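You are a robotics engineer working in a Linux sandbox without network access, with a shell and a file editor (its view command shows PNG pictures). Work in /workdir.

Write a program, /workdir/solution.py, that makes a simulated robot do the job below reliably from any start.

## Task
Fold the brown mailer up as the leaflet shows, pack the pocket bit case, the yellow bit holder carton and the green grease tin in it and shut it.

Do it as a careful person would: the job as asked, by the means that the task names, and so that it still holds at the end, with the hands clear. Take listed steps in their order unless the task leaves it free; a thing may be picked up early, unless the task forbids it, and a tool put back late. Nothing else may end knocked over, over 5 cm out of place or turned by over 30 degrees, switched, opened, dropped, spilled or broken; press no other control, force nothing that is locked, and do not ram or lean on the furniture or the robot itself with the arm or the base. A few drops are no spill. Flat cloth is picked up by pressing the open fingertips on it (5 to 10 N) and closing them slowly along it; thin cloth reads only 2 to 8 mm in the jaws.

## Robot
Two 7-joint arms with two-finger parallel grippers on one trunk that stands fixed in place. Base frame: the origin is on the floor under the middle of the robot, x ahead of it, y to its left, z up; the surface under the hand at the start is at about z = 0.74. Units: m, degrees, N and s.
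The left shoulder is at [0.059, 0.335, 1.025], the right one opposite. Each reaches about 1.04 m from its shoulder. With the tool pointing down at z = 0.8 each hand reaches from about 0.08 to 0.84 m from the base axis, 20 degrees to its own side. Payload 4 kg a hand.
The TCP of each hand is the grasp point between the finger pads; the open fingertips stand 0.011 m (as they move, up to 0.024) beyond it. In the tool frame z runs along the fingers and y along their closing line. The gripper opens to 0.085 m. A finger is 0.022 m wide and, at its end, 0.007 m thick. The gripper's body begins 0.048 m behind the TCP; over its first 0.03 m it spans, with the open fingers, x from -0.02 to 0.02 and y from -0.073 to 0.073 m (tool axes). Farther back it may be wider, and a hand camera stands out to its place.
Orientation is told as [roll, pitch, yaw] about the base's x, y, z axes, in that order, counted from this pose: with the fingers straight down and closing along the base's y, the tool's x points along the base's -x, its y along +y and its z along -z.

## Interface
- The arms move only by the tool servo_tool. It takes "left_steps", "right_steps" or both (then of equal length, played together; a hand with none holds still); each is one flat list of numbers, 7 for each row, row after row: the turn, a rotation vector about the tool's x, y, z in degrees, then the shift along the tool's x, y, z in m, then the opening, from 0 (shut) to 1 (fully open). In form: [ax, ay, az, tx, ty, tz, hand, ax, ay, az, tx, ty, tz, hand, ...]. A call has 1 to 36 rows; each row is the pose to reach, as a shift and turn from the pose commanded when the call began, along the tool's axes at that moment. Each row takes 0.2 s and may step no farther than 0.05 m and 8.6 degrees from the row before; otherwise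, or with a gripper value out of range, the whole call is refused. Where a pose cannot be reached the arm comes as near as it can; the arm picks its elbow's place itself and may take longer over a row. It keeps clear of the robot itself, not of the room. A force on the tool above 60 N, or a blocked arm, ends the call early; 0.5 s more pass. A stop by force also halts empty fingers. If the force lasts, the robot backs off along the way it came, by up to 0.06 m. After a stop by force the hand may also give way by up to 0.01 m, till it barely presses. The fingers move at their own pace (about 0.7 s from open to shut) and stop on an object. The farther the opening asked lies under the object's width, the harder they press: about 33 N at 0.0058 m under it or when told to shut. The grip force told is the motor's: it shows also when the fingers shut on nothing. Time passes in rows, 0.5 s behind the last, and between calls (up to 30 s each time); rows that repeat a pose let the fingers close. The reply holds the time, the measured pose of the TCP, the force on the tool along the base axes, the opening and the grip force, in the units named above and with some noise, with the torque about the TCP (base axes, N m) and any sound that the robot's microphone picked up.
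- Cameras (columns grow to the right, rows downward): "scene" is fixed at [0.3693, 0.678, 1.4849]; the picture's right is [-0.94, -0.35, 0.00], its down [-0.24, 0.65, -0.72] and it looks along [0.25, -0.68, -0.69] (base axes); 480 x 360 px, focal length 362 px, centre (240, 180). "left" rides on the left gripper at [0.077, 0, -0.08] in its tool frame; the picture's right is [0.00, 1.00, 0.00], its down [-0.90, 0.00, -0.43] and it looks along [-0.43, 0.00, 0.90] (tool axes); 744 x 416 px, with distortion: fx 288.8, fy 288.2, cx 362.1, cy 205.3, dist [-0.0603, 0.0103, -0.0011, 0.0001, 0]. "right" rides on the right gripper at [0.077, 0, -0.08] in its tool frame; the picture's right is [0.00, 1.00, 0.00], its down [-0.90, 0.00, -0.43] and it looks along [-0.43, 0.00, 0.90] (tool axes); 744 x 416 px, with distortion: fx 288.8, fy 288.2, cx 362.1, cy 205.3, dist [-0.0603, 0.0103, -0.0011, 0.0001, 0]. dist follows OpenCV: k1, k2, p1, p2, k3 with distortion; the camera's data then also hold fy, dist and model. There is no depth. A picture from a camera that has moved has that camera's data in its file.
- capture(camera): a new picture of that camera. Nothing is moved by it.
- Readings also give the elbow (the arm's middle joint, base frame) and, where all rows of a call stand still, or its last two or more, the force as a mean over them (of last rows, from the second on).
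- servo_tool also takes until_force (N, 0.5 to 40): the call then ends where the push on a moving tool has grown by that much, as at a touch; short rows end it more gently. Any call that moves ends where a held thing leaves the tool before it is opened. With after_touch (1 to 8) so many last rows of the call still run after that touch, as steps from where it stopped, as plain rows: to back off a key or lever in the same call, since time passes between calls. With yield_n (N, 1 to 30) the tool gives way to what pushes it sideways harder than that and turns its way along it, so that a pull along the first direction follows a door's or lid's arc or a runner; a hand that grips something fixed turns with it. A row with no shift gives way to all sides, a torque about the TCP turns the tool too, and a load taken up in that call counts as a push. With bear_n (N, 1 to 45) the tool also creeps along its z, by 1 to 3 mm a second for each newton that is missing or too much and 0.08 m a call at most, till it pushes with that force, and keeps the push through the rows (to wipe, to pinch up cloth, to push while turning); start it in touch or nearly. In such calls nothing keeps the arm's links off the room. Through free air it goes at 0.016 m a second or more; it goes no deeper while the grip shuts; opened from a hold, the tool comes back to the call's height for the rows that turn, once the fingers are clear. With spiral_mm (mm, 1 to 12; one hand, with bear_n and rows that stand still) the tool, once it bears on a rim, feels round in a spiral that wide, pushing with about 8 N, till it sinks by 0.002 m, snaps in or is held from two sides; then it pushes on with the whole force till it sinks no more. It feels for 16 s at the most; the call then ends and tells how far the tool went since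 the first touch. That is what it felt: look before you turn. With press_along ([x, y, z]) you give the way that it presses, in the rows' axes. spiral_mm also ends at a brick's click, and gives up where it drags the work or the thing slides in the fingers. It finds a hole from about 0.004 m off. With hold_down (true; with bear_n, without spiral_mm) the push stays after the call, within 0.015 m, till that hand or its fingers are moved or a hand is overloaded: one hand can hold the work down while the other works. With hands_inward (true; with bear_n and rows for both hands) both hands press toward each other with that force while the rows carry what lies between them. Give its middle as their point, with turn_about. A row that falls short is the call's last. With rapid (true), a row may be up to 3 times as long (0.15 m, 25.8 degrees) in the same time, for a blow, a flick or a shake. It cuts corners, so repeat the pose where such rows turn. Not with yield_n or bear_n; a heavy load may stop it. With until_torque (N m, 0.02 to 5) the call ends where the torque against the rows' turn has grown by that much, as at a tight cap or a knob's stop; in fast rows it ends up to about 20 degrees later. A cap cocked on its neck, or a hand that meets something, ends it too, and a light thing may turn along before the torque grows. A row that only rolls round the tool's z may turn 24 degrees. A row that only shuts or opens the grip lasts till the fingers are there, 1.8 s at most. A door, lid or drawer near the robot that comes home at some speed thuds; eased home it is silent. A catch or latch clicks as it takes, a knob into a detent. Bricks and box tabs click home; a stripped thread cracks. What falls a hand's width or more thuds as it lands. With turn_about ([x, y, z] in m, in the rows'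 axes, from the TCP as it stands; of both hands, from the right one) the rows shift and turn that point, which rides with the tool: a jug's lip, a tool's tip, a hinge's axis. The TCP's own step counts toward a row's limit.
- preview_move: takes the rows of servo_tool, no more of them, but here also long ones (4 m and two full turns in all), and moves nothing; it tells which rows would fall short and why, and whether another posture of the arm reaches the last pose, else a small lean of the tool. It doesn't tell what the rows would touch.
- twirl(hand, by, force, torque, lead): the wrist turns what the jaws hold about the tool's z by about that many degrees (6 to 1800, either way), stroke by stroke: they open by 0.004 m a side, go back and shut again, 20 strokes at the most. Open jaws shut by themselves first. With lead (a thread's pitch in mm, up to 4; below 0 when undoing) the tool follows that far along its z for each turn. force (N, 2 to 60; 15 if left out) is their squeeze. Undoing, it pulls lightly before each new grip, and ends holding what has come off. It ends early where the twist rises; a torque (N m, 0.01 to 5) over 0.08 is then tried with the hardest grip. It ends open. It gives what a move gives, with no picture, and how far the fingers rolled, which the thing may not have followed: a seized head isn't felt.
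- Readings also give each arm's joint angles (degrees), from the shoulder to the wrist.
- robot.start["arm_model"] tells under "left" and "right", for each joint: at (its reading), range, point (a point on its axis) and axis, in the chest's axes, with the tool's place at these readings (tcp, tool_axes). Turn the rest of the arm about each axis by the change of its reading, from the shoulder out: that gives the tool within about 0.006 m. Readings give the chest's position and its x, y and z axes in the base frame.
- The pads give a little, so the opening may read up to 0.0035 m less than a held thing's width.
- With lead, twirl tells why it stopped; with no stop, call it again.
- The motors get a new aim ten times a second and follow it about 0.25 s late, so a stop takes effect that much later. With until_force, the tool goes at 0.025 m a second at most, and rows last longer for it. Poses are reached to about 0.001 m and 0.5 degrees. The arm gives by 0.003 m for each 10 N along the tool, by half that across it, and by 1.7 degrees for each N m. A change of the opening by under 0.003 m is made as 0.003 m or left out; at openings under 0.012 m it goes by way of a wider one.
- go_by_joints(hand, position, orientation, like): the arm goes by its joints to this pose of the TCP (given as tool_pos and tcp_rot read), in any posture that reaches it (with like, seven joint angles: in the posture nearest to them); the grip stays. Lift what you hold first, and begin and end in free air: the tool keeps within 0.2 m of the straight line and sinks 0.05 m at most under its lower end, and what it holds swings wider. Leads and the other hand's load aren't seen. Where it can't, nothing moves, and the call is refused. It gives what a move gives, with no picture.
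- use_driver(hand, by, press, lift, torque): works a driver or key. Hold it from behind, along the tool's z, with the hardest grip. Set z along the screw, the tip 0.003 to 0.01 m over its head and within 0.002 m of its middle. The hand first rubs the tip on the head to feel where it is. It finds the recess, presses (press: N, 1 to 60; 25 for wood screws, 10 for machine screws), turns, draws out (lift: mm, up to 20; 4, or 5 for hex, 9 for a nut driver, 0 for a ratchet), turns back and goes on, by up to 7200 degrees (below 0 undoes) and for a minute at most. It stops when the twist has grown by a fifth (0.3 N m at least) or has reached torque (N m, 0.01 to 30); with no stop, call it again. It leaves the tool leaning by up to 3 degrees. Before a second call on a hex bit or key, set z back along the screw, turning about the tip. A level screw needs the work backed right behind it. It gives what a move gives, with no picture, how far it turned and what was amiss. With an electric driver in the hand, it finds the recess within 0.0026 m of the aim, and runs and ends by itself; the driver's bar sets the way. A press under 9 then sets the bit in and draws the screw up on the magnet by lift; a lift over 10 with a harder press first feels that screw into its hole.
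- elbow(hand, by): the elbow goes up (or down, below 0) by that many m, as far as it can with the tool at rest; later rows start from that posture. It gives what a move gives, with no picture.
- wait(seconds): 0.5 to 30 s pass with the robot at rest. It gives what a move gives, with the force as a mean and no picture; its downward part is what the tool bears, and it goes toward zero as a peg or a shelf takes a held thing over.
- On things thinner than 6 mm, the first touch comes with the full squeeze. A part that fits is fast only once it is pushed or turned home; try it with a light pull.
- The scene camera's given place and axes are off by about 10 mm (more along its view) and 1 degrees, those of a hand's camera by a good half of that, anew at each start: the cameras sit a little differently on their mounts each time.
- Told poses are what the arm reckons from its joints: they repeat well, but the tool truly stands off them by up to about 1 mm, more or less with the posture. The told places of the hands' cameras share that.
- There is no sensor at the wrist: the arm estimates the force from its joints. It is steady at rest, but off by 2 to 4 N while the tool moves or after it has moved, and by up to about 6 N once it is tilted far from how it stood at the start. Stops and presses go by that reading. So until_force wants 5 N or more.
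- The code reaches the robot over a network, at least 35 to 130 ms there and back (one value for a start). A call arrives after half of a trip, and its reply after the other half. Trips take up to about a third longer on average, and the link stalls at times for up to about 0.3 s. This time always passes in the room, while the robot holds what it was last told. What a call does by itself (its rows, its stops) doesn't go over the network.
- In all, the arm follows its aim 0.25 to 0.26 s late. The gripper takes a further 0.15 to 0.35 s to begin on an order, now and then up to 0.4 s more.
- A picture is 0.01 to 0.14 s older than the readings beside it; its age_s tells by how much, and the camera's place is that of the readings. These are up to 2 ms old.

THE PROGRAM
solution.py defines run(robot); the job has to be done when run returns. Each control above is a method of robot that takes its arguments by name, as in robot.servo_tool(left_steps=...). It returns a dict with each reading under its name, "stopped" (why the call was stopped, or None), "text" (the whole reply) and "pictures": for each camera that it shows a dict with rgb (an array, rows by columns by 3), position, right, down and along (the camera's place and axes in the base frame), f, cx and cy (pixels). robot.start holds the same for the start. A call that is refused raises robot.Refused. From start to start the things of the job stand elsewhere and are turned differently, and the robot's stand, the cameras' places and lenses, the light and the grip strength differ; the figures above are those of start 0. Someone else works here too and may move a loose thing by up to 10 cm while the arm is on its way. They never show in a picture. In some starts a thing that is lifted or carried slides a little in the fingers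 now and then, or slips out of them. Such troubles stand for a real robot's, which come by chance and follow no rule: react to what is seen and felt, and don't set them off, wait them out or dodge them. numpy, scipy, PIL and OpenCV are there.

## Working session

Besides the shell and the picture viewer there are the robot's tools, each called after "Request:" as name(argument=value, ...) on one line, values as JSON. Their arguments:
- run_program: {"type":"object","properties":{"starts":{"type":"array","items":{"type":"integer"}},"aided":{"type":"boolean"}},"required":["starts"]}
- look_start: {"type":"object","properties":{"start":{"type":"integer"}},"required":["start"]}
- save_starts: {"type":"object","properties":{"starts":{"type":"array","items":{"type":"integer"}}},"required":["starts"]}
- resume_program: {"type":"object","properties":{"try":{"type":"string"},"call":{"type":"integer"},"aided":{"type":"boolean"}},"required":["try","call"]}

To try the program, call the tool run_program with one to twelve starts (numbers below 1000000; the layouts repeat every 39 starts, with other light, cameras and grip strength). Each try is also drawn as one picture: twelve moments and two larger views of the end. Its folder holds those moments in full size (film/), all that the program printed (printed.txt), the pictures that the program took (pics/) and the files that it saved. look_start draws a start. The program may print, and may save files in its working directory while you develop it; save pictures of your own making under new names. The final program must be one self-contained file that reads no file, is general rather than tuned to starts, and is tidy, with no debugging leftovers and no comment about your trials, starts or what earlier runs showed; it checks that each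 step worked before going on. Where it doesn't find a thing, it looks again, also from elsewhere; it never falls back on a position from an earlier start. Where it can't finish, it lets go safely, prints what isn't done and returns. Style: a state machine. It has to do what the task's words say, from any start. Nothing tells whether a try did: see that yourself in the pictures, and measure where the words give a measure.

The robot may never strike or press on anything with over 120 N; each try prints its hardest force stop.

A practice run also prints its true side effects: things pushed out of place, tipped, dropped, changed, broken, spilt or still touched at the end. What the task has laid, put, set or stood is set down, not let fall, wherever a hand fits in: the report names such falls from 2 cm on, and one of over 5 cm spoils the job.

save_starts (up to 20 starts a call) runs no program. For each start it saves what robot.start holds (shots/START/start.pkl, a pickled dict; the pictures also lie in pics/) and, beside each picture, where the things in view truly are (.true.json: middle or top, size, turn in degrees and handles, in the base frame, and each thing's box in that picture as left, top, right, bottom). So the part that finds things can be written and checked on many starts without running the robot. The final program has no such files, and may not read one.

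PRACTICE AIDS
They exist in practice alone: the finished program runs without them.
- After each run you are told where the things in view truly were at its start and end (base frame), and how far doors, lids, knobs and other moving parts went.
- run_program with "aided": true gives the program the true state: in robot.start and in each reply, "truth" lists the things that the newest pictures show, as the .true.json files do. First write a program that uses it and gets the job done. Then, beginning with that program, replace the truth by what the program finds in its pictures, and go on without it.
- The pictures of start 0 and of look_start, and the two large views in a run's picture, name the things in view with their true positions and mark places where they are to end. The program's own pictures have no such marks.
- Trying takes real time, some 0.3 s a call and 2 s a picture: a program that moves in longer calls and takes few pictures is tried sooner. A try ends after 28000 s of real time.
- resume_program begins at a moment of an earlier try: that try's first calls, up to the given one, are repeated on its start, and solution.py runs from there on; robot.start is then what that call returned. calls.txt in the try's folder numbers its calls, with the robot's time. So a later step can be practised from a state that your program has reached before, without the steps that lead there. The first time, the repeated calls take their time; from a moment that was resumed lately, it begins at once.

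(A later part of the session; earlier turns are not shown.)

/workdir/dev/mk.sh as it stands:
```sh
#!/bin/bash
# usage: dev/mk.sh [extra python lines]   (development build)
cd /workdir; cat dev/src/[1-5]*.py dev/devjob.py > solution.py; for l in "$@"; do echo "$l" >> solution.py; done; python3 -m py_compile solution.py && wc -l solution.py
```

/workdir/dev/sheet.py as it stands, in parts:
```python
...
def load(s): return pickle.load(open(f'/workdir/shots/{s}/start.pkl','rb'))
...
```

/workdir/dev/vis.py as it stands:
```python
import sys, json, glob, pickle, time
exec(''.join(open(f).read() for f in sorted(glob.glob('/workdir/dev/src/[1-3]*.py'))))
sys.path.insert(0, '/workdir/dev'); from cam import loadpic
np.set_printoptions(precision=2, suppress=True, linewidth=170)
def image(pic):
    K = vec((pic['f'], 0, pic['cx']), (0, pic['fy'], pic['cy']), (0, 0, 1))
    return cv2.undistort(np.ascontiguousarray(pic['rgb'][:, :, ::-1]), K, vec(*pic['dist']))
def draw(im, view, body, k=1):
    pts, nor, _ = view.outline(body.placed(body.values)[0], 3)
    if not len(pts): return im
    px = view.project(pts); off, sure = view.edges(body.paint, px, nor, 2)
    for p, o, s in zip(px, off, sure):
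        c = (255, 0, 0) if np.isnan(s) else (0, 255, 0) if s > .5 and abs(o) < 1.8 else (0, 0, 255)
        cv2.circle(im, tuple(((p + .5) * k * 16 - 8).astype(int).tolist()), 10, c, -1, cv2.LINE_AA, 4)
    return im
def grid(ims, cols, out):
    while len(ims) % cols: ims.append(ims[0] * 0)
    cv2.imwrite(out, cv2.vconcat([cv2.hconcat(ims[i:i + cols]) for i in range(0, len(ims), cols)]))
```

View /workdir/runs/061_start218/film.png

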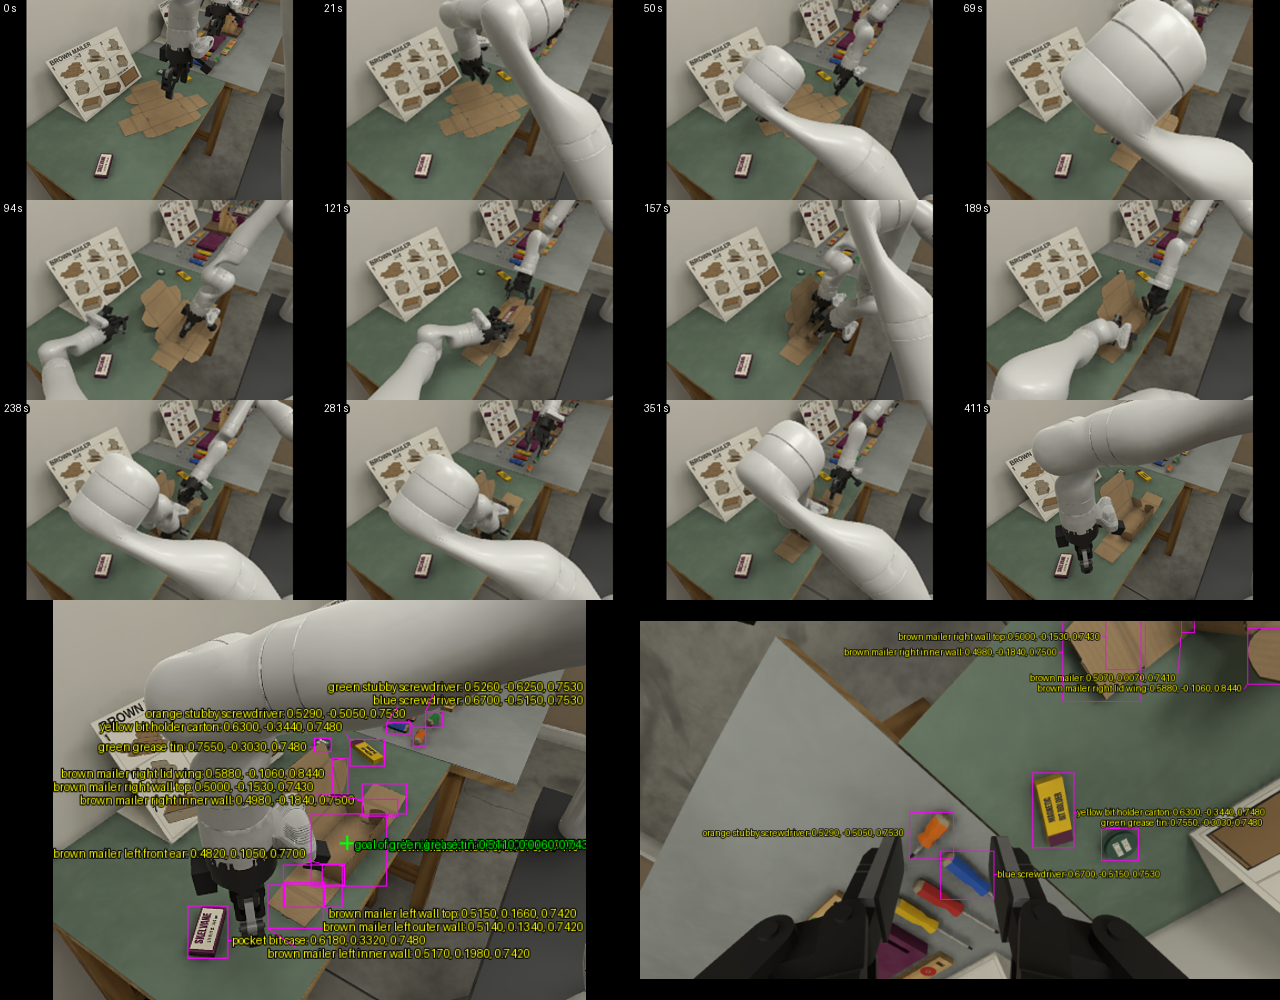

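```bash
cd /workdir && dev/mk.sh 'STOP = "crease_side_wall"' 'STRICT = True' && cat dev/calls.py dev/res.py dev/sum.py dev/show.py && grep -h "lift_flaps" runs/060_start*/log.txt | grep -v "==" | grep -E "[rl]i" | cut -c1-120
```

```text
1348 solution.py
import sys,pickle,glob,numpy as np
sys.path.insert(0,'/workdir/dev')
exec(open('/workdir/dev/vis.py').read())
exec(open('/workdir/dev/devjob.py').read().split('EDGES')[0])
run=glob.glob("/workdir/runs/%03d_start%s" % (int(sys.argv[1].split("_")[0]), (sys.argv[1].split("_")+["*"])[1]))[0]; L=pickle.load(open(run+'/log.pkl','rb'))
lo,hi=int(sys.argv[2]),int(sys.argv[3]); mode=sys.argv[4] if len(sys.argv)>4 else ''
last={}
for c in L['calls']:
    r=c['reply']; k=c['known']; m=k.get('brown mailer'); f=Frame(m['centre'][0]*1000,m['centre'][1]*1000,m['yaw']) if m else Frame(0,0,0)
    ang={short(v):round(k['brown mailer '+n]['now']) for n,v in SHORT.items() if 'brown mailer '+n in k}
    ch=' '.join(f'{a}{v}' for a,v in ang.items() if abs(v-last.get(a,0))>1); last.update({a:v for a,v in ang.items() if abs(v-last.get(a,0))>1})
    if not lo<=c['n']<=hi: continue
    s=f"{c['n']} t{r['t']:.0f} {c['where'][-1].split(':')[0][:5]}:{c['where'][-1].split(':')[1]} "
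    for h in c['hands']:
        R=rot('xyz',r[h+'_tcp_rot'])@DOWN; g=min(85,1000*r[h+'_width']); tip=f.local(1000*vec(*r[h+'_tool_pos'])+R[:,2]*tip_depth(g))
        s+=f"{h[0]}{tip.round().astype(int).tolist()} g{g:.1f} F{(vec(*r[h+'_force'])@f.axes).round().astype(int).tolist()} "
        if 'j' in mode: s+=f"q{np.round(r[h+'_joint angles']).astype(int).tolist()} e{r[h+'_elbow'][2]:.2f} "
    if m: s+=f"m {f.x:.0f} {f.y:.0f} {f.yaw:.0f} t{m['tilt']} {ch}"
    for w in ('right','left'):
        if w[0].upper() in mode and all(f'brown mailer {w} {p}' in k for p in ('outer wall','wall top','inner wall')):
            o,t,i=(k[f'brown mailer {w} {p}']['now'] for p in ('outer wall','wall top','inner wall'))
            s+=f" [{o:.1f} {t:.1f} {i:.1f} tab {98.3+58*cos(o)+6.8*cos(o+t)+58.4*cos(o+t+i):.1f} {1.4+58*sin(o)+6.8*sin(o+t)+58.4*sin(o+t+i):.1f}]"
    for l in r['text'].split('\n'):
        if 'heard' in l or 'reach' in l or 'stopped' in l: s+=' !'+l[:70]
    print(s.replace(', ',' '))
import sys,pickle,glob,subprocess,os
run=glob.glob("/workdir/runs/%03d_start%s" % (int(sys.argv[1].split("_")[0]), (sys.argv[1].split("_")+["*"])[1]))[0]; L=pickle.load(open(run+'/log.pkl','rb')); w=sys.argv[2]
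d=L['looks'][int(w)]['snap'] if w.isdigit() else [s for s in L['snaps'] if s['state']==w][0]
d.setdefault('total',d['n']+sum(l['n']<=d['n'] for l in L['looks']))
subprocess.run(['/workdir/dev/mk.sh','RESUME = '+repr(d),*sys.argv[3:]]); print(os.path.basename(run),'call',d['total'],d['state'],d['holds'])
# usage: sum.py RUN  -> per start: troubles, large vision errors, final state
import sys,glob,pickle,re,numpy as np
exec(open('/workdir/dev/vis.py').read()); exec(open('/workdir/dev/devjob.py').read().split('EDGES')[0])
for run in sorted(glob.glob('/workdir/runs/%03d_start*'%int(sys.argv[1]))):
    try: T=open(run+'/log.txt').read().split('\n'); L=pickle.load(open(run+'/log.pkl','rb'))
    except Exception as e: print(run,e); continue
    st=[l for l in T if l.startswith('==')]; s=int(run.split('start')[1]); k=L['calls'][-1]['known']
    line=f"{s}(L{s%39}) last {st[-1].split()[1]} t{L['calls'][-1]['reply']['t']:.0f}"
    if k:
        m=k['brown mailer']; f=Frame(1000*m['centre'][0],1000*m['centre'][1],m['yaw'])
        line+=' '+' '.join(f"{i.paint[0]}{f.local(1000*vec(*k[i.name]['centre'])).round().astype(int).tolist()}" for i in items() if i.name in k).replace(', ',' ')
        line+=' '+' '.join(f"{short(v)}{k['brown mailer '+n]['now']:.0f}" for n,v in SHORT.items() if short(v) in('L','T','lw','rw','lo','ro'))
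    print(line)
    for l in T:
        m=re.search(r'err (\S+) (\S+) (\S+) \|',l)
        if 'TROUBLE' in l or 'nudge' in l or 'LOST' in l or (m and max(abs(float(m[1])),abs(float(m[2])),2*abs(float(m[3])))>3.5): print('   ',l[:220])
# usage: show.py RUN look [look ...]  -> /tmp/m.png with believed (next look's) outlines
import sys,pickle,glob
exec(open('/workdir/dev/vis.py').read())
run=glob.glob("/workdir/runs/%03d_start%s" % (int(sys.argv[1].split("_")[0]), (sys.argv[1].split("_")+["*"])[1]))[0]; L=pickle.load(open(run+'/log.pkl','rb'))['looks']
ims=[]
for i in map(int,sys.argv[2:]):
    l=L[i]; n=L[min(i+1,len(L)-1)]
    cam=Camera(); cam.mount[:]=l['mount']; cam.green=l['green']
    pic=dict(l['pic'],rgb=cv2.imdecode(l['png'],1)[:,:,::-1]); v=View(pic,cam)
    K=vec((v.focal[0],0,v.centre[0]),(0,v.focal[1],v.centre[1]),(0,0,1)); im=cv2.undistort(np.ascontiguousarray(pic['rgb'][:,:,::-1]),K,vec(*pic['dist']))
    b=mailer(); b.values[:]=l.get('seen',l['box']); bodies=[b] if l['by']=='see' else []
    if l['by']!='see':
        for it,val in zip(items(),n['items']): it.values[:]=val; bodies.append(it)
    for b in bodies:
        p,_,_=v.outline(b.parts(),5)
        for q in v.project(p): cv2.circle(im,tuple(map(int,q+.5)),1,(0,0,255),-1)
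    cv2.putText(im,str(i),(5,20),0,.7,(0,255,255),2); ims.append(im)
if len(ims)%2 and len(ims)>1: ims.append(0*ims[0])
cv2.imwrite('/tmp/m.png',ims[0] if len(ims)==1 else np.vstack([np.hstack(ims[k:k+2]) for k in range(0,len(ims),2)]))
#31 n114 lift_flaps r  at 540 2 -92 err 0.3 0.4 0.1 |
#32 n119 lift_flaps r  at 540 2 -92 err 0.0 0.1 0.1 | ri22-1
#33 n123 lift_flaps r  at 540 2 -92 err -0.2 0.2 0.1 |
#34 n127 lift_flaps l  at 541 5 -91 err -0.5 0.9 -0.4 |
#35 n132 lift_flaps l  at 540 5 -91 err -0.2 1.5 -0.4 | li26-1
#31 n115 lift_flaps r  at 506 1 -90 err -0.9 -0.0 -0.4 | F89+4 T1+5 rw0+4
#32 n120 lift_flaps r  at 505 1 -91 err -0.6 0.2 0.6 | F89+4 T1+5 rw0+4 ri22-1
#33 n124 lift_flaps r  at 505 1 -91 err 0.0 -0.0 0.5 | F89+5 T1+5
#34 n128 lift_flaps l  at 507 2 -90 err 0.1 -0.2 -0.1 | T1+6
#35 n133 lift_flaps l  at 506 1 -90 err -0.1 -0.4 -0.4 | T1+6 li26-1
#31 n113 lift_flaps r  at 503 2 -91 err 0.5 -0.7 0.3 |
#32 n118 lift_flaps r  at 505 3 -91 err -0.2 -0.2 0.2 | ri24-0
#33 n122 lift_flaps r  at 505 3 -91 err -0.3 -0.5 0.4 |
#34 n126 lift_flaps l  at 505 3 -90 err -0.1 0.3 -0.3 |
#35 n131 lift_flaps l  at 506 2 -90 err -0.0 1.0 -0.4 | li27+0
#27 n102 lift_flaps r  at 504 4 -92 err 0.5 0.6 0.1 |
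#28 n107 lift_flaps r  at 504 6 -92 err 1.0 0.4 0.2 | ri25+1
#29 n111 lift_flaps r  at 504 6 -92 err 1.2 0.2 0.1 |
#30 n115 lift_flaps l  at 505 6 -91 err 0.7 1.1 0.1 |
#31 n120 lift_flaps l  at 505 5 -91 err 1.0 0.5 -0.2 | li27-1
#35 n127 lift_flaps r  at 542 3 -90 err -0.4 -0.1 0.3 | rfe84-4
#36 n132 lift_flaps r  at 542 4 -90 err 0.4 0.6 0.3 | rfe84-4 rw0+4 ri24+0
#37 n136 lift_flaps r  at 542 4 -90 err 0.3 0.3 0.3 | rfe84-4
#38 n140 lift_flaps l  at 543 5 -90 err 0.2 0.2 0.6 | T1+4 rfe84-4
#39 n145 lift_flaps l  at 544 4 -90 err 0.3 1.0 0.5 | T1+5 li27-0 rfe84-4
#27 n101 lift_flaps r  at 537 3 -91 err 0.3 -0.9 0.3 | T1+5 lfe84-4 rw0+4
#28 n106 lift_flaps r  at 537 3 -91 err 1.1 -0.8 0.3 | T1+4 lfe84-4 rw0+4 ri15+1
#29 n110 lift_flaps r  at 537 3 -91 err 0.1 -1.3 0.2 | T1+5 lfe84-4 rw0+4
#30 n114 lift_flaps l  at 539 5 -90 err -0.0 0.2 -0.2 | T1+6 lfe84-4
#31 n119 lift_flaps l  at 538 4 -90 err 0.2 0.9 -0.4 | T1+6 lfe84-4 lw1+4 li27-1
#31 n115 lift_flaps r  at 540 0 -91 err -0.7 -0.7 -0.3 |
#32 n120 lift_flaps r  at 539 0 -91 err 0.2 -0.7 -0.4 | ri21+1
#33 n124 lift_flaps r  at 539 0 -91 err -0.4 -0.9 -0.3 |
#34 n128 lift_flaps l  at 539 1 -91 err -0.9 1.2 0.0 | T1+7
#35 n133 lift_flaps l  at 539 -1 -91 err -0.1 1.2 -0.3 | T1+7 lw-0+5 li25+0
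#31 n115 lift_flaps r  at 505 0 -91 err -1.0 0.1 -0.1 | rbe79-22
#32 n120 lift_flaps r  at 505 -1 -91 err -1.6 0.7 -0.1 | rbe79-21 ri23+0
#33 n124 lift_flaps r  at 504 -1 -91 err -0.5 0.7 -0.2 | rbe79-21
#34 n128 lift_flaps l  at 505 0 -91 err -0.8 1.4 0.1 | rbe79-21
#35 n133 lift_flaps l  at 505 0 -91 err -1.4 1.1 -0.1 | li26-1 rbe79-21
#34 n118 lift_flaps r  at 542 3 -93 err 0.2 1.0 0.0 |
#35 n123 lift_flaps r  at 542 3 -93 err -0.0 0.9 -0.1 | ri21-0
#36 n127 lift_flaps r  at 542 3 -93 err 0.1 0.2 -0.1 |
#37 n131 lift_flaps l  at 544 4 -93 err -1.0 1.5 0.2 |
#38 n136 lift_flaps l  at 544 4 -93 err -2.0 0.5 0.1 | T1+4 li25-0
#31 n115 lift_flaps r  at 503 2 -90 err -0.7 -0.2 -0.3 |
#32 n120 lift_flaps r  at 503 3 -90 err -0.7 -0.3 -0.3 | ri24+1
#33 n124 lift_flaps r  at 503 3 -90 err -0.5 -0.1 -0.4 |
#34 n128 lift_flaps l  at 503 3 -90 err 1.0 0.8 -0.2 |
#35 n133 lift_flaps l  at 504 2 -90 err 0.2 0.9 -0.4 | li27-1
#31 n113 lift_flaps r  at 541 5 -92 err 0.3 0.7 -0.5 | rfe85-5
#32 n118 lift_flaps r  at 542 6 -93 err -0.3 0.6 0.2 | rfe85-5 ri24+1
#33 n122 lift_flaps r  at 542 6 -93 err -0.2 0.8 0.3 | rfe85-5
#34 n126 lift_flaps l  at 542 7 -92 err -0.2 1.3 -0.2 | rfe85-5
#35 n131 lift_flaps l  at 542 6 -92 err 0.5 0.9 -0.5 | li25+0 rfe85-5
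#37 n125 lift_flaps r  at 499 -3 -86 err -0.7 -0.2 0.2 | rw0+5
#38 n130 lift_flaps r  at 499 -3 -86 err -0.3 0.3 0.1 | rw0+4 ri23-1
#39 n134 lift_flaps r  at 499 -3 -86 err -0.4 0.0 -0.1 | rw0+4
#40 n138 lift_flaps l  at 500 -2 -86 err 0.2 0.3 0.3 |
#41 n143 lift_flaps l  at 501 -4 -86 err -0.3 0.9 0.2 | li27-1
```

Request:
run_program(starts=[218,230], aided=true)

```text
start 218: the program ran to its end; ended at 304 s after 152 calls; force stops 0; side effects: mailer front is still touched; picture: runs/062_start218/film.png
truly, at the start (base frame, m): brown mailer middle [0.567, -0.032, 0.741], turned -121.0 degrees; pocket bit case middle [0.618, 0.332, 0.748], turned -62.0 degrees; brown mailer inside top [0.571, -0.034, 0.743], turned -121.0 degrees; yellow bit holder carton middle [0.63, -0.344, 0.748], turned 155.0 degrees; green grease tin middle [0.755, -0.303, 0.748], turned 172.0 degrees; brown mailer right inner wall middle [0.47, -0.197, 0.741], turned to -0.0 degrees (shut 90.0, open 0.0); brown mailer right wall top middle [0.486, -0.17, 0.741], turned to -0.0 degrees (shut 90.0, open 0.0); brown mailer right outer wall middle [0.502, -0.142, 0.741], turned to -0.0 degrees (shut 90.0, open 0.0); brown mailer right back ear middle [0.576, -0.174, 0.741], turned to 0.0 degrees (shut 90.0, open 0.0); brown mailer left front ear middle [0.559, 0.109, 0.741], turned to -0.0 degrees (shut 90.0, open 0.0); brown mailer front wall middle [0.498, 0.009, 0.741], turned to 0.0 degrees (shut 90.0, open 0.0); brown mailer right front ear middle [0.439, -0.093, 0.741], turned to -0.0 degrees (shut 90.0, open 0.0); brown mailer right lid wing middle [0.65, -0.207, 0.741], turned to 0.0 degrees (shut 90.0, open 0.0); orange stubby screwdriver middle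 [0.529, -0.505, 0.753], turned 7.0 degrees; brown mailer left outer wall middle [0.632, 0.077, 0.741], turned to -0.0 degrees (shut 90.0, open 0.0); brown mailer left wall top middle [0.649, 0.105, 0.741], turned to -0.0 degrees (shut 90.0, open 0.0)
truly, at the end (base frame, m): brown mailer middle [0.505, 0.007, 0.742], turned -92.0 degrees; pocket bit case middle [0.618, 0.332, 0.748], turned -62.0 degrees; brown mailer inside top [0.509, 0.007, 0.743], turned -92.0 degrees; yellow bit holder carton middle [0.63, -0.344, 0.748], turned 155.0 degrees; green grease tin middle [0.755, -0.303, 0.748], turned 172.0 degrees; brown mailer front wall middle [0.453, 0.009, 0.77], turned to 88.6 degrees (shut 90.0, open 0.0); brown mailer right front ear middle [0.471, -0.09, 0.77], turned to 81.9 degrees (shut 90.0, open 0.0); brown mailer right outer wall middle [0.5, -0.121, 0.742], turned to 0.1 degrees (shut 90.0, open 0.0); brown mailer right back ear middle [0.542, -0.094, 0.775], turned to 79.4 degrees (shut 90.0, open 0.0); brown mailer back wall middle [0.567, 0.004, 0.769], turned to 68.9 degrees (shut 90.0, open 0.0); brown mailer right wall top middle [0.499, -0.153, 0.742], turned to 0.6 degrees (shut 90.0, open 0.0); brown mailer left front ear middle [0.48, 0.105, 0.77], turned to 83.3 degrees (shut 90.0, open 0.0); brown mailer right inner wall middle [0.497, -0.182, 0.753], turned to 23.1 degrees (shut 90.0, open 0.0); brown mailer lid middle [0.595, 0.003, 0.842], turned to 0.1 degrees (shut 90.0, open 0.0); brown mailer right lid wing middle [0.591, -0.105, 0.843], turned to 0.0 degrees (shut 90.0, open 0.0); brown mailer left back ear middle [0.55, 0.104, 0.775], turned to 79.2 degrees (shut 90.0, open 0.0)
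truly, parts that move: brown mailer right inner wall turns from 90 (shut) to 0 (open) degrees: -0 at the start, -0 to 45 on the way, 23.1 at the end; brown mailer right wall top turns from 90 (shut) to 0 (open) degrees: -0 at the start, -0.7 to 14.1 on the way, 0.6 at the end; brown mailer right outer wall turns from 90 (shut) to 0 (open) degrees: -0 at the start, -0 to 7.6 on the way, 0.1 at the end; brown mailer right back ear turns from 90 (shut) to 0 (open) degrees: 0 at the start, -2.8 to 139.5 on the way, 79.4 at the end; brown mailer left front ear turns from 90 (shut) to 0 (open) degrees: -0 at the start, -65.4 to 148.5 on the way, 83.3 at the end; brown mailer front wall turns from 90 (shut) to 0 (open) degrees: 0 at the start, -1.8 to 157.1 on the way, 88.6 at the end; brown mailer right front ear turns from 90 (shut) to 0 (open) degrees: -0 at the start, -65.4 to 147 on the way, 81.9 at the end; brown mailer right lid wing turns from 90 (shut) to 0 (open) degrees: 0 at the start, 0 to 0 on the way, 0 at the end
HALT
cpu 9

start 230: the program ran to its end; ended at 131 s after 70 calls; force stops 0; side effects: none; picture: runs/062_start230/film.png
truly, at the start (base frame, m): brown mailer middle [0.584, 0.04, 0.741], turned -53.0 degrees; pocket bit case middle [0.59, 0.293, 0.748], turned -69.0 degrees; brown mailer inside top [0.587, 0.042, 0.743], turned -53.0 degrees; yellow bit holder carton middle [0.502, -0.297, 0.748], turned -148.0 degrees; green grease tin middle [0.631, -0.256, 0.748], turned 112.0 degrees; brown mailer left inner wall middle [0.469, 0.193, 0.741], turned to -0.0 degrees (shut 90.0, open 0.0); brown mailer left wall top middle [0.488, 0.168, 0.741], turned to -0.0 degrees (shut 90.0, open 0.0); brown mailer left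 outer wall middle [0.507, 0.142, 0.741], turned to -0.0 degrees (shut 90.0, open 0.0); brown mailer left back ear middle [0.576, 0.181, 0.741], turned to 0.0 degrees (shut 90.0, open 0.0); brown mailer right front ear middle [0.591, -0.101, 0.741], turned to -0.0 degrees (shut 90.0, open 0.0); brown mailer left front ear middle [0.45, 0.086, 0.741], turned to -0.0 degrees (shut 90.0, open 0.0); brown mailer left lid wing middle [0.646, 0.222, 0.741], turned to 0.0 degrees (shut 90.0, open 0.0); brown mailer front wall middle [0.52, -0.008, 0.741], turned to 0.0 degrees (shut 90.0, open 0.0); brown mailer back wall middle [0.648, 0.089, 0.741], turned to -0.0 degrees (shut 90.0, open 0.0); brown mailer right outer wall middle [0.66, -0.062, 0.741], turned to -0.0 degrees (shut 90.0, open 0.0); brown mailer right wall top middle [0.68, -0.088, 0.741], turned to -0.0 degrees (shut 90.0, open 0.0)
truly, at the end (base frame, m): brown mailer middle [0.584, 0.04, 0.741], turned -53.0 degrees; pocket bit case middle [0.59, 0.293, 0.748], turned -69.0 degrees; brown mailer inside top [0.587, 0.042, 0.743], turned -53.0 degrees; yellow bit holder carton middle [0.502, -0.297, 0.748], turned -148.0 degrees; green grease tin middle [0.631, -0.256, 0.748], turned 112.0 degrees; orange stubby screwdriver middle [0.529, -0.505, 0.753], turned 7.0 degrees; brown mailer left inner wall middle [0.469, 0.193, 0.741], turned to -0.0 degrees (shut 90.0, open 0.0); brown mailer left wall top middle [0.488, 0.168, 0.741], turned to -0.0 degrees (shut 90.0, open 0.0); blue screwdriver middle [0.67, -0.515, 0.753], turned 88.0 degrees; brown mailer left back ear middle [0.576, 0.181, 0.741], turned to 0.0 degrees (shut 90.0, open 0.0); brown mailer left outer wall middle [0.507, 0.142, 0.741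], turned to -0.0 degrees (shut 90.0, open 0.0); brown mailer left lid wing middle [0.646, 0.222, 0.741], turned to 0.0 degrees (shut 90.0, open 0.0); brown mailer right front ear middle [0.591, -0.101, 0.741], turned to -0.0 degrees (shut 90.0, open 0.0); red screwdriver middle [0.675, -0.58, 0.753], turned 94.0 degrees; green stubby screwdriver middle [0.526, -0.625, 0.753], turned -5.0 degrees; brown mailer left front ear middle [0.45, 0.086, 0.741], turned to -0.0 degrees (shut 90.0, open 0.0)
truly, parts that move: brown mailer left inner wall turns from 90 (shut) to 0 (open) degrees: -0 at the start, -0 to -0 on the way, -0 at the end; brown mailer left wall top turns from 90 (shut) to 0 (open) degrees: -0 at the start, -0 to -0 on the way, -0 at the end; brown mailer left outer wall turns from 90 (shut) to 0 (open) degrees: -0 at the start, -0 to -0 on the way, -0 at the end; brown mailer left back ear turns from 90 (shut) to 0 (open) degrees: 0 at the start, 0 to 0 on the way, 0 at the end; brown mailer right front ear turns from 90 (shut) to 0 (open) degrees: -0 at the start, -0 to -0 on the way, -0 at the end; brown mailer left front ear turns from 90 (shut) to 0 (open) degrees: -0 at the start, -0 to -0 on the way, -0 at the end; brown mailer left lid wing turns from 90 (shut) to 0 (open) degrees: 0 at the start, 0 to 0 on the way, 0 at the end; brown mailer front wall turns from 90 (shut) to 0 (open) degrees: 0 at the start, 0 to 0 on the way, 0 at the end
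n 38 the yellow bit holder carton does not lie still
HALT
cpu 8
```

```bash
cd /workdir && grep -A12 "== lift_flaps" runs/062_start218/log.txt | cut -c1-150; n=$(grep "== lift_flaps" runs/062_start218/log.txt | awk '{print $4}'); python3 dev/calls.py 62_218 $n $((n+18)) R; echo; cat runs/062_start230/log.txt | cut -c1-170; python3 dev/calls.py 62_230 22 38 j
```

```text
== lift_flaps n 101 t 265.2 edge 400.0
#27 n102 lift_flaps r  at 504 5 -93 err 0.1 -0.0 0.4 |
#28 n107 lift_flaps r  at 504 5 -93 err 0.5 -0.2 0.4 | ri23-0
#29 n111 lift_flaps r  at 504 5 -93 err -0.4 -0.1 0.3 |
#30 n115 lift_flaps l  at 506 7 -93 err -0.8 0.7 0.6 |
#31 n120 lift_flaps l  at 505 7 -92 err -0.3 0.4 -0.5 | lw-0+5 li27-1
== crease_side_wall n 120 t 303.3 edge 400.0
101 t265 inspe:669 r[217 -34 185] g40.3 F[-1 -3 -1] m 504 5 -93 t0  [0.0 -0.4 0.6 tab 221.5 1.6]
102 t266 inspe:669 r[217 -34 184] g40.3 F[-2 -3 -1] m 504 5 -93 t0  [0.0 -0.4 0.6 tab 221.5 1.6]
103 t269 lift_:1033 r[186 -22 16] g85.0 F[-3 1 -1] m 504 5 -93 t0  [0.0 -0.4 0.6 tab 221.5 1.6]
104 t273 lift_:1034 r[171 -20 48] g85.0 F[8 1 2] m 504 9 -93 t0 rt14 ri16 [-0.0 14.1 16.3 tab 213.3 32.6]
105 t275 lift_:1035 r[148 -22 72] g85.0 F[0 -2 -1] m 504 7 -93 t0 ro8 rt9 ri45 [7.6 9.0 45.0 tab 190.1 62.4]
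106 t276 lift_:1036 r[199 -23 101] g85.0 F[-2 -2 -1] m 504 5 -93 t0 ro0 rt1 ri23 [0.0 0.6 23.2 tab 216.5 25.0]
107 t278 inspe:669 r[217 -34 185] g39.7 F[-1 -1 -1] m 504 5 -93 t0  [0.0 0.6 23.2 tab 216.5 25.0]
108 t280 relea:714 l[-36 -54 18] g40.0 F[-2 0 0] m 504 5 -93 t0  [0.0 0.6 23.2 tab 216.5 25.0]
109 t281 relea:715 l[-100 -55 108] g40.0 F[-2 -1 -1] m 504 5 -93 t0  [0.0 0.6 23.2 tab 216.5 25.0]
110 t283 relea:716 l[-213 -56 185] g40.0 F[-1 0 -1] m 504 5 -93 t0  [0.0 0.6 23.2 tab 216.5 25.0]
111 t284 inspe:669 r[217 -33 184] g39.7 F[0 -1 -2] m 504 5 -93 t0  [0.0 0.6 23.2 tab 216.5 25.0]
112 t287 hold:704 r[35 -52 20] g39.7 F[-3 -1 0] m 504 5 -93 t0  [0.0 0.6 23.2 tab 216.5 25.0]
113 t288 hold:705 r[36 -51 20] g2.9 F[-2 -1 0] m 504 5 -93 t0  [0.0 0.6 23.2 tab 216.5 25.0]
114 t290 hold:708 r[35 -51 20] g3.2 F[0 -1 12] m 505 7 -92 t0  [0.1 0.6 23.1 tab 216.5 25.2]
115 t291 inspe:669 l[-209 -59 185] g40.0 F[-1 0 0] m 506 7 -93 t0  [0.1 0.6 23.1 tab 216.5 25.2]
116 t294 lift_:1033 l[-186 -24 16] g85.0 F[0 -1 1] m 506 7 -92 t0  [0.2 0.6 23.1 tab 216.5 25.4]
117 t298 lift_:1034 l[-170 -26 48] g85.0 F[-9 -1 3] m 506 3 -93 t0 lt14 li17 [0.2 0.6 23.1 tab 216.5 25.4]
118 t300 lift_:1035 l[-152 -26 74] g85.0 F[-4 0 4] m 506 3 -93 t0 lt10 li60 [0.2 0.6 23.1 tab 216.5 25.4]
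119 t301 lift_:1036 l[-199 -27 101] g85.0 F[-1 0 0] m 506 6 -93 t0 lt0 li27 [0.2 0.6 23.1 tab 216.5 25.4]

== survey n 0 t 0.0 edge None
mounts [ 2.2  1.6  0.7 -0.7 -0.2 -0.1] [-3.4 -3.   6.2 -0.5 -0.2 -0.6]
calib err [ 0.1 -0.1 -0. ]
== make_room n 16 t 41.0 edge 400.0
#11 n16 survey purple at [590. 293.   8.] tilt 0 err [-0.8 -1.5  0.5] 0.1 pitch -0.0 
#11 n16 survey green at [ 631. -256.    8.] tilt 0 err [-0.2  1.5  0. ] 0.0 pitch -0.0 
#13 n20 find yellow at [ 502. -297.    8.] tilt 0 err [ 0.8 -0.5  0. ] 0.6 pitch 0.0 
#15 n22 find yellow at [ 502. -297.    8.] tilt 0 err [ 0.7 -0.2  0. ] 0.6 pitch 0.0 
#17 n24 find yellow at [ 502. -297.    8.] tilt 0 err [0.7 0.1 0. ] 0.5 pitch 0.0 
#19 n26 find yellow at [ 502. -297.    8.] tilt 0 err [ 0.7 -0.4  0. ] 0.5 pitch 0.0 
#21 n28 find yellow at [ 502. -297.    8.] tilt 0 err [ 0.8 -0.3  0. ] 0.5 pitch 0.0 
#23 n30 find yellow at [ 502. -297.    8.] tilt 0 err [0.7 0.1 0. ] 0.6 pitch 0.0 
#25 n32 find yellow at [ 502. -297.    8.] tilt 0 err [ 1.3 -0.5  0. ] 0.5 pitch 0.0 
#27 n34 find yellow at [ 502. -297.    8.] tilt 0 err [ 0.6 -0.3  0. ] 0.5 pitch 0.0 
#29 n36 find yellow at [ 502. -297.    8.] tilt 0 err [-0.  -0.4  0. ] 0.6 pitch 0.0 
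#31 n38 find yellow at [ 502. -297.    8.] tilt 0 err [ 0.7 -0.2  0. ] 0.5 pitch 0.0 
!! TROUBLE n 38 the yellow bit holder carton does not lie still ['make_room:941', 'pick:799']
22 t62 overv:676 r[257 -273 250] g40.7 F[0 -1 -1] q[-26 28 -40 83 18 76 154] e1.40 m 584 40 -53 t0 
23 t67 pick:795 r[220 -268 77] g85.0 F[0 2 0] q[6 33 0 106 6 39 21] e1.38 m 584 40 -53 t0 
24 t71 overv:676 r[258 -273 251] g40.0 F[0 0 0] q[-25 28 -38 83 17 76 155] e1.40 m 584 40 -53 t0 
25 t75 pick:795 r[220 -267 77] g85.0 F[0 0 1] q[8 34 2 106 3 39 24] e1.38 m 584 40 -53 t0 
26 t80 overv:676 r[258 -273 250] g40.0 F[-1 0 1] q[-23 27 -35 83 15 75 157] e1.40 m 584 40 -53 t0 
27 t84 pick:795 r[220 -268 77] g85.0 F[-1 0 1] q[9 33 4 106 3 39 24] e1.38 m 584 40 -53 t0 
28 t88 overv:676 r[257 -273 250] g40.5 F[0 1 1] q[-21 26 -32 84 14 75 158] e1.41 m 584 40 -53 t0 
29 t92 pick:795 r[221 -269 77] g85.0 F[1 0 1] q[11 33 7 106 -1 39 27] e1.38 m 584 40 -53 t0 
30 t97 overv:676 r[257 -273 251] g40.5 F[0 0 0] q[-19 26 -29 83 12 75 159] e1.40 m 584 40 -53 t0 
31 t101 pick:795 r[220 -268 76] g82.7 F[-1 -1 2] q[13 33 9 106 -2 39 29] e1.38 m 584 40 -53 t0 
32 t105 overv:676 r[257 -274 249] g40.0 F[0 -1 0] q[-16 25 -25 84 11 74 161] e1.41 m 584 40 -53 t0 
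33 t110 pick:795 r[221 -268 77] g85.0 F[1 0 -1] q[15 34 12 106 -5 39 31] e1.37 m 584 40 -53 t0 
34 t114 overv:676 r[257 -273 249] g40.0 F[1 -2 0] q[-16 25 -23 84 10 74 161] e1.41 m 584 40 -53 t0 
35 t118 pick:795 r[221 -268 76] g82.7 F[0 0 1] q[16 34 14 106 -7 39 33] e1.37 m 584 40 -53 t0 
36 t122 overv:676 r[258 -273 250] g40.5 F[0 0 1] q[-12 24 -18 84 8 74 163] e1.41 m 584 40 -53 t0 
37 t127 pick:795 r[220 -268 77] g85.0 F[0 -1 0] q[18 34 16 107 -8 39 35] e1.37 m 584 40 -53 t0 
38 t131 overv:676 r[257 -272 250] g40.7 F[0 0 -1] q[-11 24 -16 84 7 74 164] e1.41 m 584 40 -53 t0 
```

```bash
cd /workdir && ls runs/061_start218/pics | tr '\n' ' '; sed -n 108,140p runs/061_start218/calls.txt | tr '\n' ';'; echo; sed -n 108,140p runs/062_start218/calls.txt | tr '\n' ';'; for r in 061_start218 062_start218; do head -30 runs/$r/calls.txt | tr '\n' ';'; echo; done; grep -h "turned to\|on the way" /dev/null; sed -n 1,40p dev/x5.py
```

```text
000_left.json 000_left.png 000_right.json 000_right.png 000_scene.json 000_scene.png 001_left.json 001_left.png 002_right.json 002_right.png 009_left.json 009_left.png 012_left.json 012_left.png 014_left.json 014_left.png 017_left.json 017_left.png 019_left.json 019_left.png 023_right.json 023_right.png 025_right.json 025_right.png 028_right.json 028_right.png 030_right.json 030_right.png 033_right.json 033_right.png 043_right.json 043_right.png 052_right.json 052_right.png 072_right.json 072_right.png 085_right.json 085_right.png 101_right.json 101_right.png 103_right.json 103_right.png 109_left.json 109_left.png 118_left.json 118_left.png 120_left.json 120_left.png 128_left.json 128_left.png 134_left.json 134_left.png 139_right.json 139_right.png 147_right.json 147_right.png 149_right.json 149_right.png 157_right.json 157_right.png 160_right.json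 160_right.png 166_right.json 166_right.png 180_left.json 180_left.png 185_right.json 185_right.png 192_right.json 192_right.png 205_left.json 205_left.png 210_right.json 210_right.png 217_right.json 217_right.png 230_left.json 230_left.png 235_right.json 235_right.png 242_right.json 242_right.png 108 226.2 s servo_tool;109 227.7 s servo_tool;110 229.5 s servo_tool;111 230.4 s servo_tool;112 230.5 s capture;113 232.8 s servo_tool;114 237.6 s servo_tool;115 242.2 s wait;116 244.7 s servo_tool;117 245.8 s servo_tool;118 248.3 s servo_tool;119 248.5 s capture;120 249.4 s servo_tool;121 249.6 s capture;122 252.5 s servo_tool;123 257.3 s servo_tool;124 260.0 s wait;125 262.4 s servo_tool;126 263.5 s servo_tool;127 265.3 s servo_tool;128 265.5 s capture;129 266.4 s servo_tool;130 266.5 s capture;131 268.8 s servo_tool;132 273.5 s servo_tool;133 275.3 s servo_tool;134 276.4 s servo_tool;135 278.4 s servo_tool;136 278.5 s capture;137 279.8 s servo_tool;138 281.1 s servo_tool;139 281.9 s servo_tool;140 284.6 s go_by_joints;
108 225.3 s servo_tool;109 226.8 s servo_tool;110 228.6 s servo_tool;111 229.4 s servo_tool;112 229.7 s capture;113 232.0 s servo_tool;114 236.6 s servo_tool;115 241.3 s wait;116 243.7 s servo_tool;117 245.5 s servo_tool;118 248.1 s servo_tool;119 248.3 s capture;120 249.2 s servo_tool;121 249.3 s capture;122 252.2 s servo_tool;123 257.1 s servo_tool;124 259.8 s wait;125 262.2 s servo_tool;126 263.2 s servo_tool;127 265.2 s servo_tool;128 265.3 s capture;129 266.2 s servo_tool;130 266.4 s capture;131 268.7 s servo_tool;132 273.3 s servo_tool;133 275.2 s servo_tool;134 276.2 s servo_tool;135 278.1 s servo_tool;136 278.2 s capture;137 279.8 s servo_tool;138 281.4 s servo_tool;139 283.2 s servo_tool;140 284.0 s servo_tool;1 0.1 s capture;2 0.4 s capture;3 3.1 s go_by_joints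;4 4.7 s servo_tool;5 7.3 s go_by_joints;6 8.9 s servo_tool;7 12.0 s servo_tool;8 12.1 s capture;9 14.0 s servo_tool;10 14.2 s capture;11 17.2 s servo_tool;12 17.3 s capture;13 21.0 s servo_tool;14 21.1 s capture;15 24.0 s servo_tool;16 24.2 s capture;17 28.4 s servo_tool;18 29.3 s servo_tool;19 29.4 s capture;20 31.1 s servo_tool;21 31.2 s capture;22 33.5 s servo_tool;23 33.6 s capture;24 36.5 s servo_tool;25 36.7 s capture;26 39.5 s servo_tool;27 39.7 s capture;28 43.8 s servo_tool;29 49.8 s servo_tool;30 50.8 s servo_tool;
1 0.1 s capture;2 0.3 s capture;3 3.1 s go_by_joints;4 4.7 s servo_tool;5 7.3 s go_by_joints;6 8.9 s servo_tool;7 12.0 s servo_tool;8 12.1 s capture;9 14.2 s servo_tool;10 14.3 s capture;11 16.8 s servo_tool;12 16.9 s capture;13 19.8 s servo_tool;14 19.9 s capture;15 22.9 s servo_tool;16 23.1 s capture;17 27.2 s servo_tool;18 28.1 s servo_tool;19 28.3 s capture;20 30.1 s servo_tool;21 30.3 s capture;22 32.6 s servo_tool;23 32.7 s capture;24 35.6 s servo_tool;25 35.8 s capture;26 38.7 s servo_tool;27 38.8 s capture;28 43.0 s servo_tool;29 49.5 s servo_tool;30 50.5 s servo_tool;
def experiment(self):
    arms = self.arms
    for side in SIDES:
        self.hold(-side, "side" if self.locked else "lid"); box = self.inspect(side)
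        DX, DZ = OFF[side]
        def finger(x, z, out=46, gap=0): return box.pose(side, (x + DX, -14, z + DZ * (z > 10)), gap, out=out, spot=(0, gap / 2))
        def astride(z, gap): return box.pose(side, (94.9 + DX, -14, z), gap)
        def go(path, step, fine=True):
            if fine:
                for p in path: arms.go(side, finger(*p), step=step)
            else: arms.go(side, *[finger(*p) for p in path], step=step)
        arms.go(side, box.pose(side, (290, -14, 90), 0, out=30), finger(240, 30), finger(235, 8), finger(205, 8))
        go(LIFT, 12, False); go(CREASE, 3, False); arms.wait(1); go(BACK, 10, False); go(UP, 5, False); go(ROLL[:3], 5); go(ROLL[3:], 2, False)
        arms.go(side, *[astride(25, 0)] * 6)
        for _ in range(6):
            if arms.gap(side) > 10.5: arms.go(side, arms.shifted(side, vec(0, 0, 2)), step=0.7)
        arms.bear(side, [arms.aim[side]] * 8, 40)
        arms.grip(side, 24); arms.withdraw(side, (0, 0, 70))
        arms.go(side, astride(75, 24), *[astride(75, 0)] * 4, astride(64, 0))
        arms.press(side, 22); arms.withdraw(side, (0, 0, 30))
        arms.go(side, box.pose(side, (130, -45, 120), 0, out=15))
        require(arms.clicks > len(self.locked), 'no click'); self.locked.append(side)
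DevJob.lock_side_walls = DevJob.experiment = experiment
SIDES, OFF = (RIGHT, LEFT), {RIGHT: (2.5, -1), LEFT: (-2.5, 1)}
LIFT = [(200, 22), (190, 50), (170, 77), (140, 97), (110, 104), (80, 102), (120, 100, 55), (160, 82, 60), (168, 65, 60), (150, 40, 60), (135, 50, 60), (120, 62, 60), (104, 69, 55), (98, 71, 50)]
CREASE = [(92, 71, 42), (86, 67, 28), (81, 60, 8), (77, 51, -8), (77, 42, -20)]
BACK = [(77, 52, -8), (82, 66, 10), (105, 76, 35), (135, 70, 55), (160, 52, 62), (160, 22, 62, 52), (160, 22, 62, 52), (146, 22, 62, 52)]
UP = [(130, 32, 60, 46), (114, 41, 56, 44), (96, 44, 48, 48), (95, 42, 38, 62)]
ROLL = [(95, 40, 23, 53), (95, 30, 10, 43), (96, 17, 0, 30), (98, 16, 0, 23), (99.5, 19, 0, 17), (100.5, 24, 0, 12)]
```

```bash
cd /workdir && python3 dev/show.py 62_230 12 14 && cat > solution.py <<'E'
import numpy as np
from scipy.spatial.transform import Rotation
def run(robot):
    r = robot.start
    if not r.get('truth'): r = robot.capture(camera='right')
    t = r['truth']; t = t.get('things', t) if isinstance(t, dict) else t
    k = {x['name']: x for x in t}
    print({n[13:]: k[n].get('now') for n in k if 'right' in n and 'wall' in n}, k.get('brown mailer', {}).get('centre'), k.get('brown mailer', {}).get('yaw'))
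    r = robot.start; print(r['right_tool_pos'], r['right_tcp_rot'], r['right_force'], r['right_width'])
E
python3 - <<'E'
import pickle
L=pickle.load(open('/workdir/runs/062_start218/log.pkl','rb'))
for c in L['calls']:
    if 103<=c['n']<=105: r=c['reply']; print(c['n'], r['right_tool_pos'], r['right_tcp_rot'], r['right_force'], c['known']['brown mailer']['centre'])
E
```

```text
103 [0.472, -0.1814, 0.7662] [12.0, -0.1, -2.4] [0.7, 2.9, -1.1] [0.504, 0.005, 0.742]
104 [0.4744, -0.1644, 0.7972] [22.8, -0.4, -2.8] [0.9, -8.5, 2.5] [0.504, 0.009, 0.742]
105 [0.4739, -0.1462, 0.8205] [35.5, 0.0, -2.5] [-1.8, 0.4, -1.1] [0.504, 0.007, 0.742]
```

View /tmp/m.png

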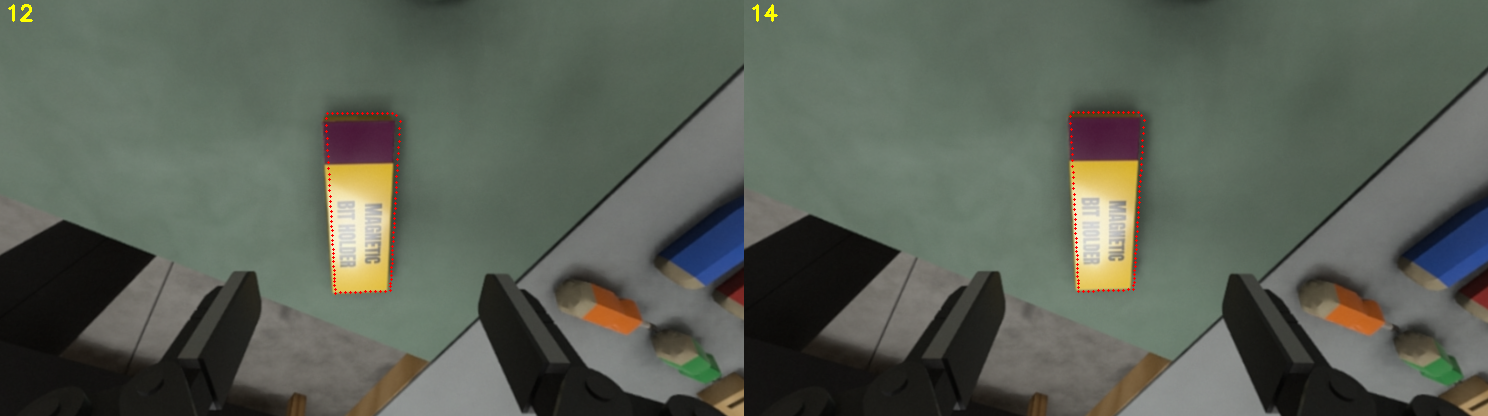

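Request:
resume_program(try="061_start218", call=132, aided=true)

```text
start 218: the program ran to its end; ended at 274 s after 0 calls; force stops 0; side effects: mailer front is still touched; mailer right inner is still touched; picture: runs/063_start218/film.png
truly, at the start (base frame, m): brown mailer middle [0.567, -0.032, 0.741], turned -121.0 degrees; pocket bit case middle [0.618, 0.332, 0.748], turned -62.0 degrees; brown mailer inside top [0.571, -0.034, 0.743], turned -121.0 degrees; yellow bit holder carton middle [0.63, -0.344, 0.748], turned 155.0 degrees; green grease tin middle [0.755, -0.303, 0.748], turned 172.0 degrees; brown mailer right inner wall middle [0.47, -0.197, 0.741], turned to -0.0 degrees (shut 90.0, open 0.0); brown mailer right wall top middle [0.486, -0.17, 0.741], turned to -0.0 degrees (shut 90.0, open 0.0); brown mailer right outer wall middle [0.502, -0.142, 0.741], turned to -0.0 degrees (shut 90.0, open 0.0); brown mailer right back ear middle [0.576, -0.174, 0.741], turned to 0.0 degrees (shut 90.0, open 0.0); brown mailer left front ear middle [0.559, 0.109, 0.741], turned to -0.0 degrees (shut 90.0, open 0.0); brown mailer front wall middle [0.498, 0.009, 0.741], turned to 0.0 degrees (shut 90.0, open 0.0); brown mailer right front ear middle [0.439, -0.093, 0.741], turned to -0.0 degrees (shut 90.0, open 0.0); brown mailer right lid wing middle [0.65, -0.207, 0.741], turned to 0.0 degrees (shut 90.0, open 0.0); orange stubby screwdriver middle [0.529, -0.505, 0.753], turned 7.0 degrees; brown mailer left outer wall middle [0.632, 0.077, 0.741], turned to -0.0 degrees (shut 90.0, open 0.0); brown mailer left wall top middle [0.649, 0.105, 0.741], turned to -0.0 degrees (shut 90.0, open 0.0)
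truly, at the end (base frame, m): brown mailer middle [0.505, 0.011, 0.742], turned -93.0 degrees; pocket bit case middle [0.618, 0.332, 0.748], turned -62.0 degrees; brown mailer inside top [0.509, 0.011, 0.743], turned -93.0 degrees; yellow bit holder carton middle [0.63, -0.344, 0.748], turned 155.0 degrees; green grease tin middle [0.755, -0.303, 0.748], turned 172.0 degrees; brown mailer right inner wall middle [0.497, -0.176, 0.758], turned to 16.9 degrees (shut 90.0, open 0.0); brown mailer front wall middle [0.453, 0.013, 0.77], turned to 88.8 degrees (shut 90.0, open 0.0); brown mailer left front ear middle [0.48, 0.11, 0.77], turned to 83.9 degrees (shut 90.0, open 0.0); brown mailer right wall top middle [0.498, -0.149, 0.742], turned to 13.8 degrees (shut 90.0, open 0.0); brown mailer right outer wall middle [0.499, -0.116, 0.741], turned to -0.0 degrees (shut 90.0, open 0.0); brown mailer right front ear middle [0.471, -0.085, 0.77], turned to 82.6 degrees (shut 90.0, open 0.0); brown mailer right back ear middle [0.538, -0.089, 0.774], turned to 81.9 degrees (shut 90.0, open 0.0); brown mailer left outer wall middle [0.511, 0.138, 0.742], turned to 0.2 degrees (shut 90.0, open 0.0); brown mailer left back ear middle [0.547, 0.109, 0.774], turned to 78.1 degrees (shut 90.0, open 0.0); brown mailer back wall middle [0.564, 0.008, 0.77], turned to 74.3 degrees (shut 90.0, open 0.0); brown mailer left wall top middle [0.512, 0.171, 0.742], turned to -0.1 degrees (shut 90.0, open 0.0)
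truly, parts that move: brown mailer right inner wall turns from 90 (shut) to 0 (open) degrees: -0 at the start, -0 to 16.9 on the way, 16.9 at the end; brown mailer right wall top turns from 90 (shut) to 0 (open) degrees: -0 at the start, -0.7 to 13.8 on the way, 13.8 at the end; brown mailer right outer wall turns from 90 (shut) to 0 (open) degrees: -0 at the start, -0 to 0.3 on the way, -0 at the end; brown mailer right back ear turns from 90 (shut) to 0 (open) degrees: 0 at the start, -3 to 141.7 on the way, 81.9 at the end; brown mailer left front ear turns from 90 (shut) to 0 (open) degrees: -0 at the start, -55.8 to 149.3 on the way, 83.9 at the end; brown mailer front wall turns from 90 (shut) to 0 (open) degrees: 0 at the start, -1.7 to 154.1 on the way, 88.8 at the end; brown mailer right front ear turns from 90 (shut) to 0 (open) degrees: -0 at the start, -55.8 to 147.9 on the way, 82.6 at the end; brown mailer right lid wing turns from 90 (shut) to 0 (open) degrees: 0 at the start, 0 to 0 on the way, 0 at the end
{'right inner wall': 16.8, 'right wall top': 13.8, 'right outer wall': -0.0} [0.505, 0.011, 0.742] -93.0
[0.4754, -0.1631, 0.7968] [23.1, 0.0, -3.0] [0.5, -9.2, 2.2] 0.0856
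```

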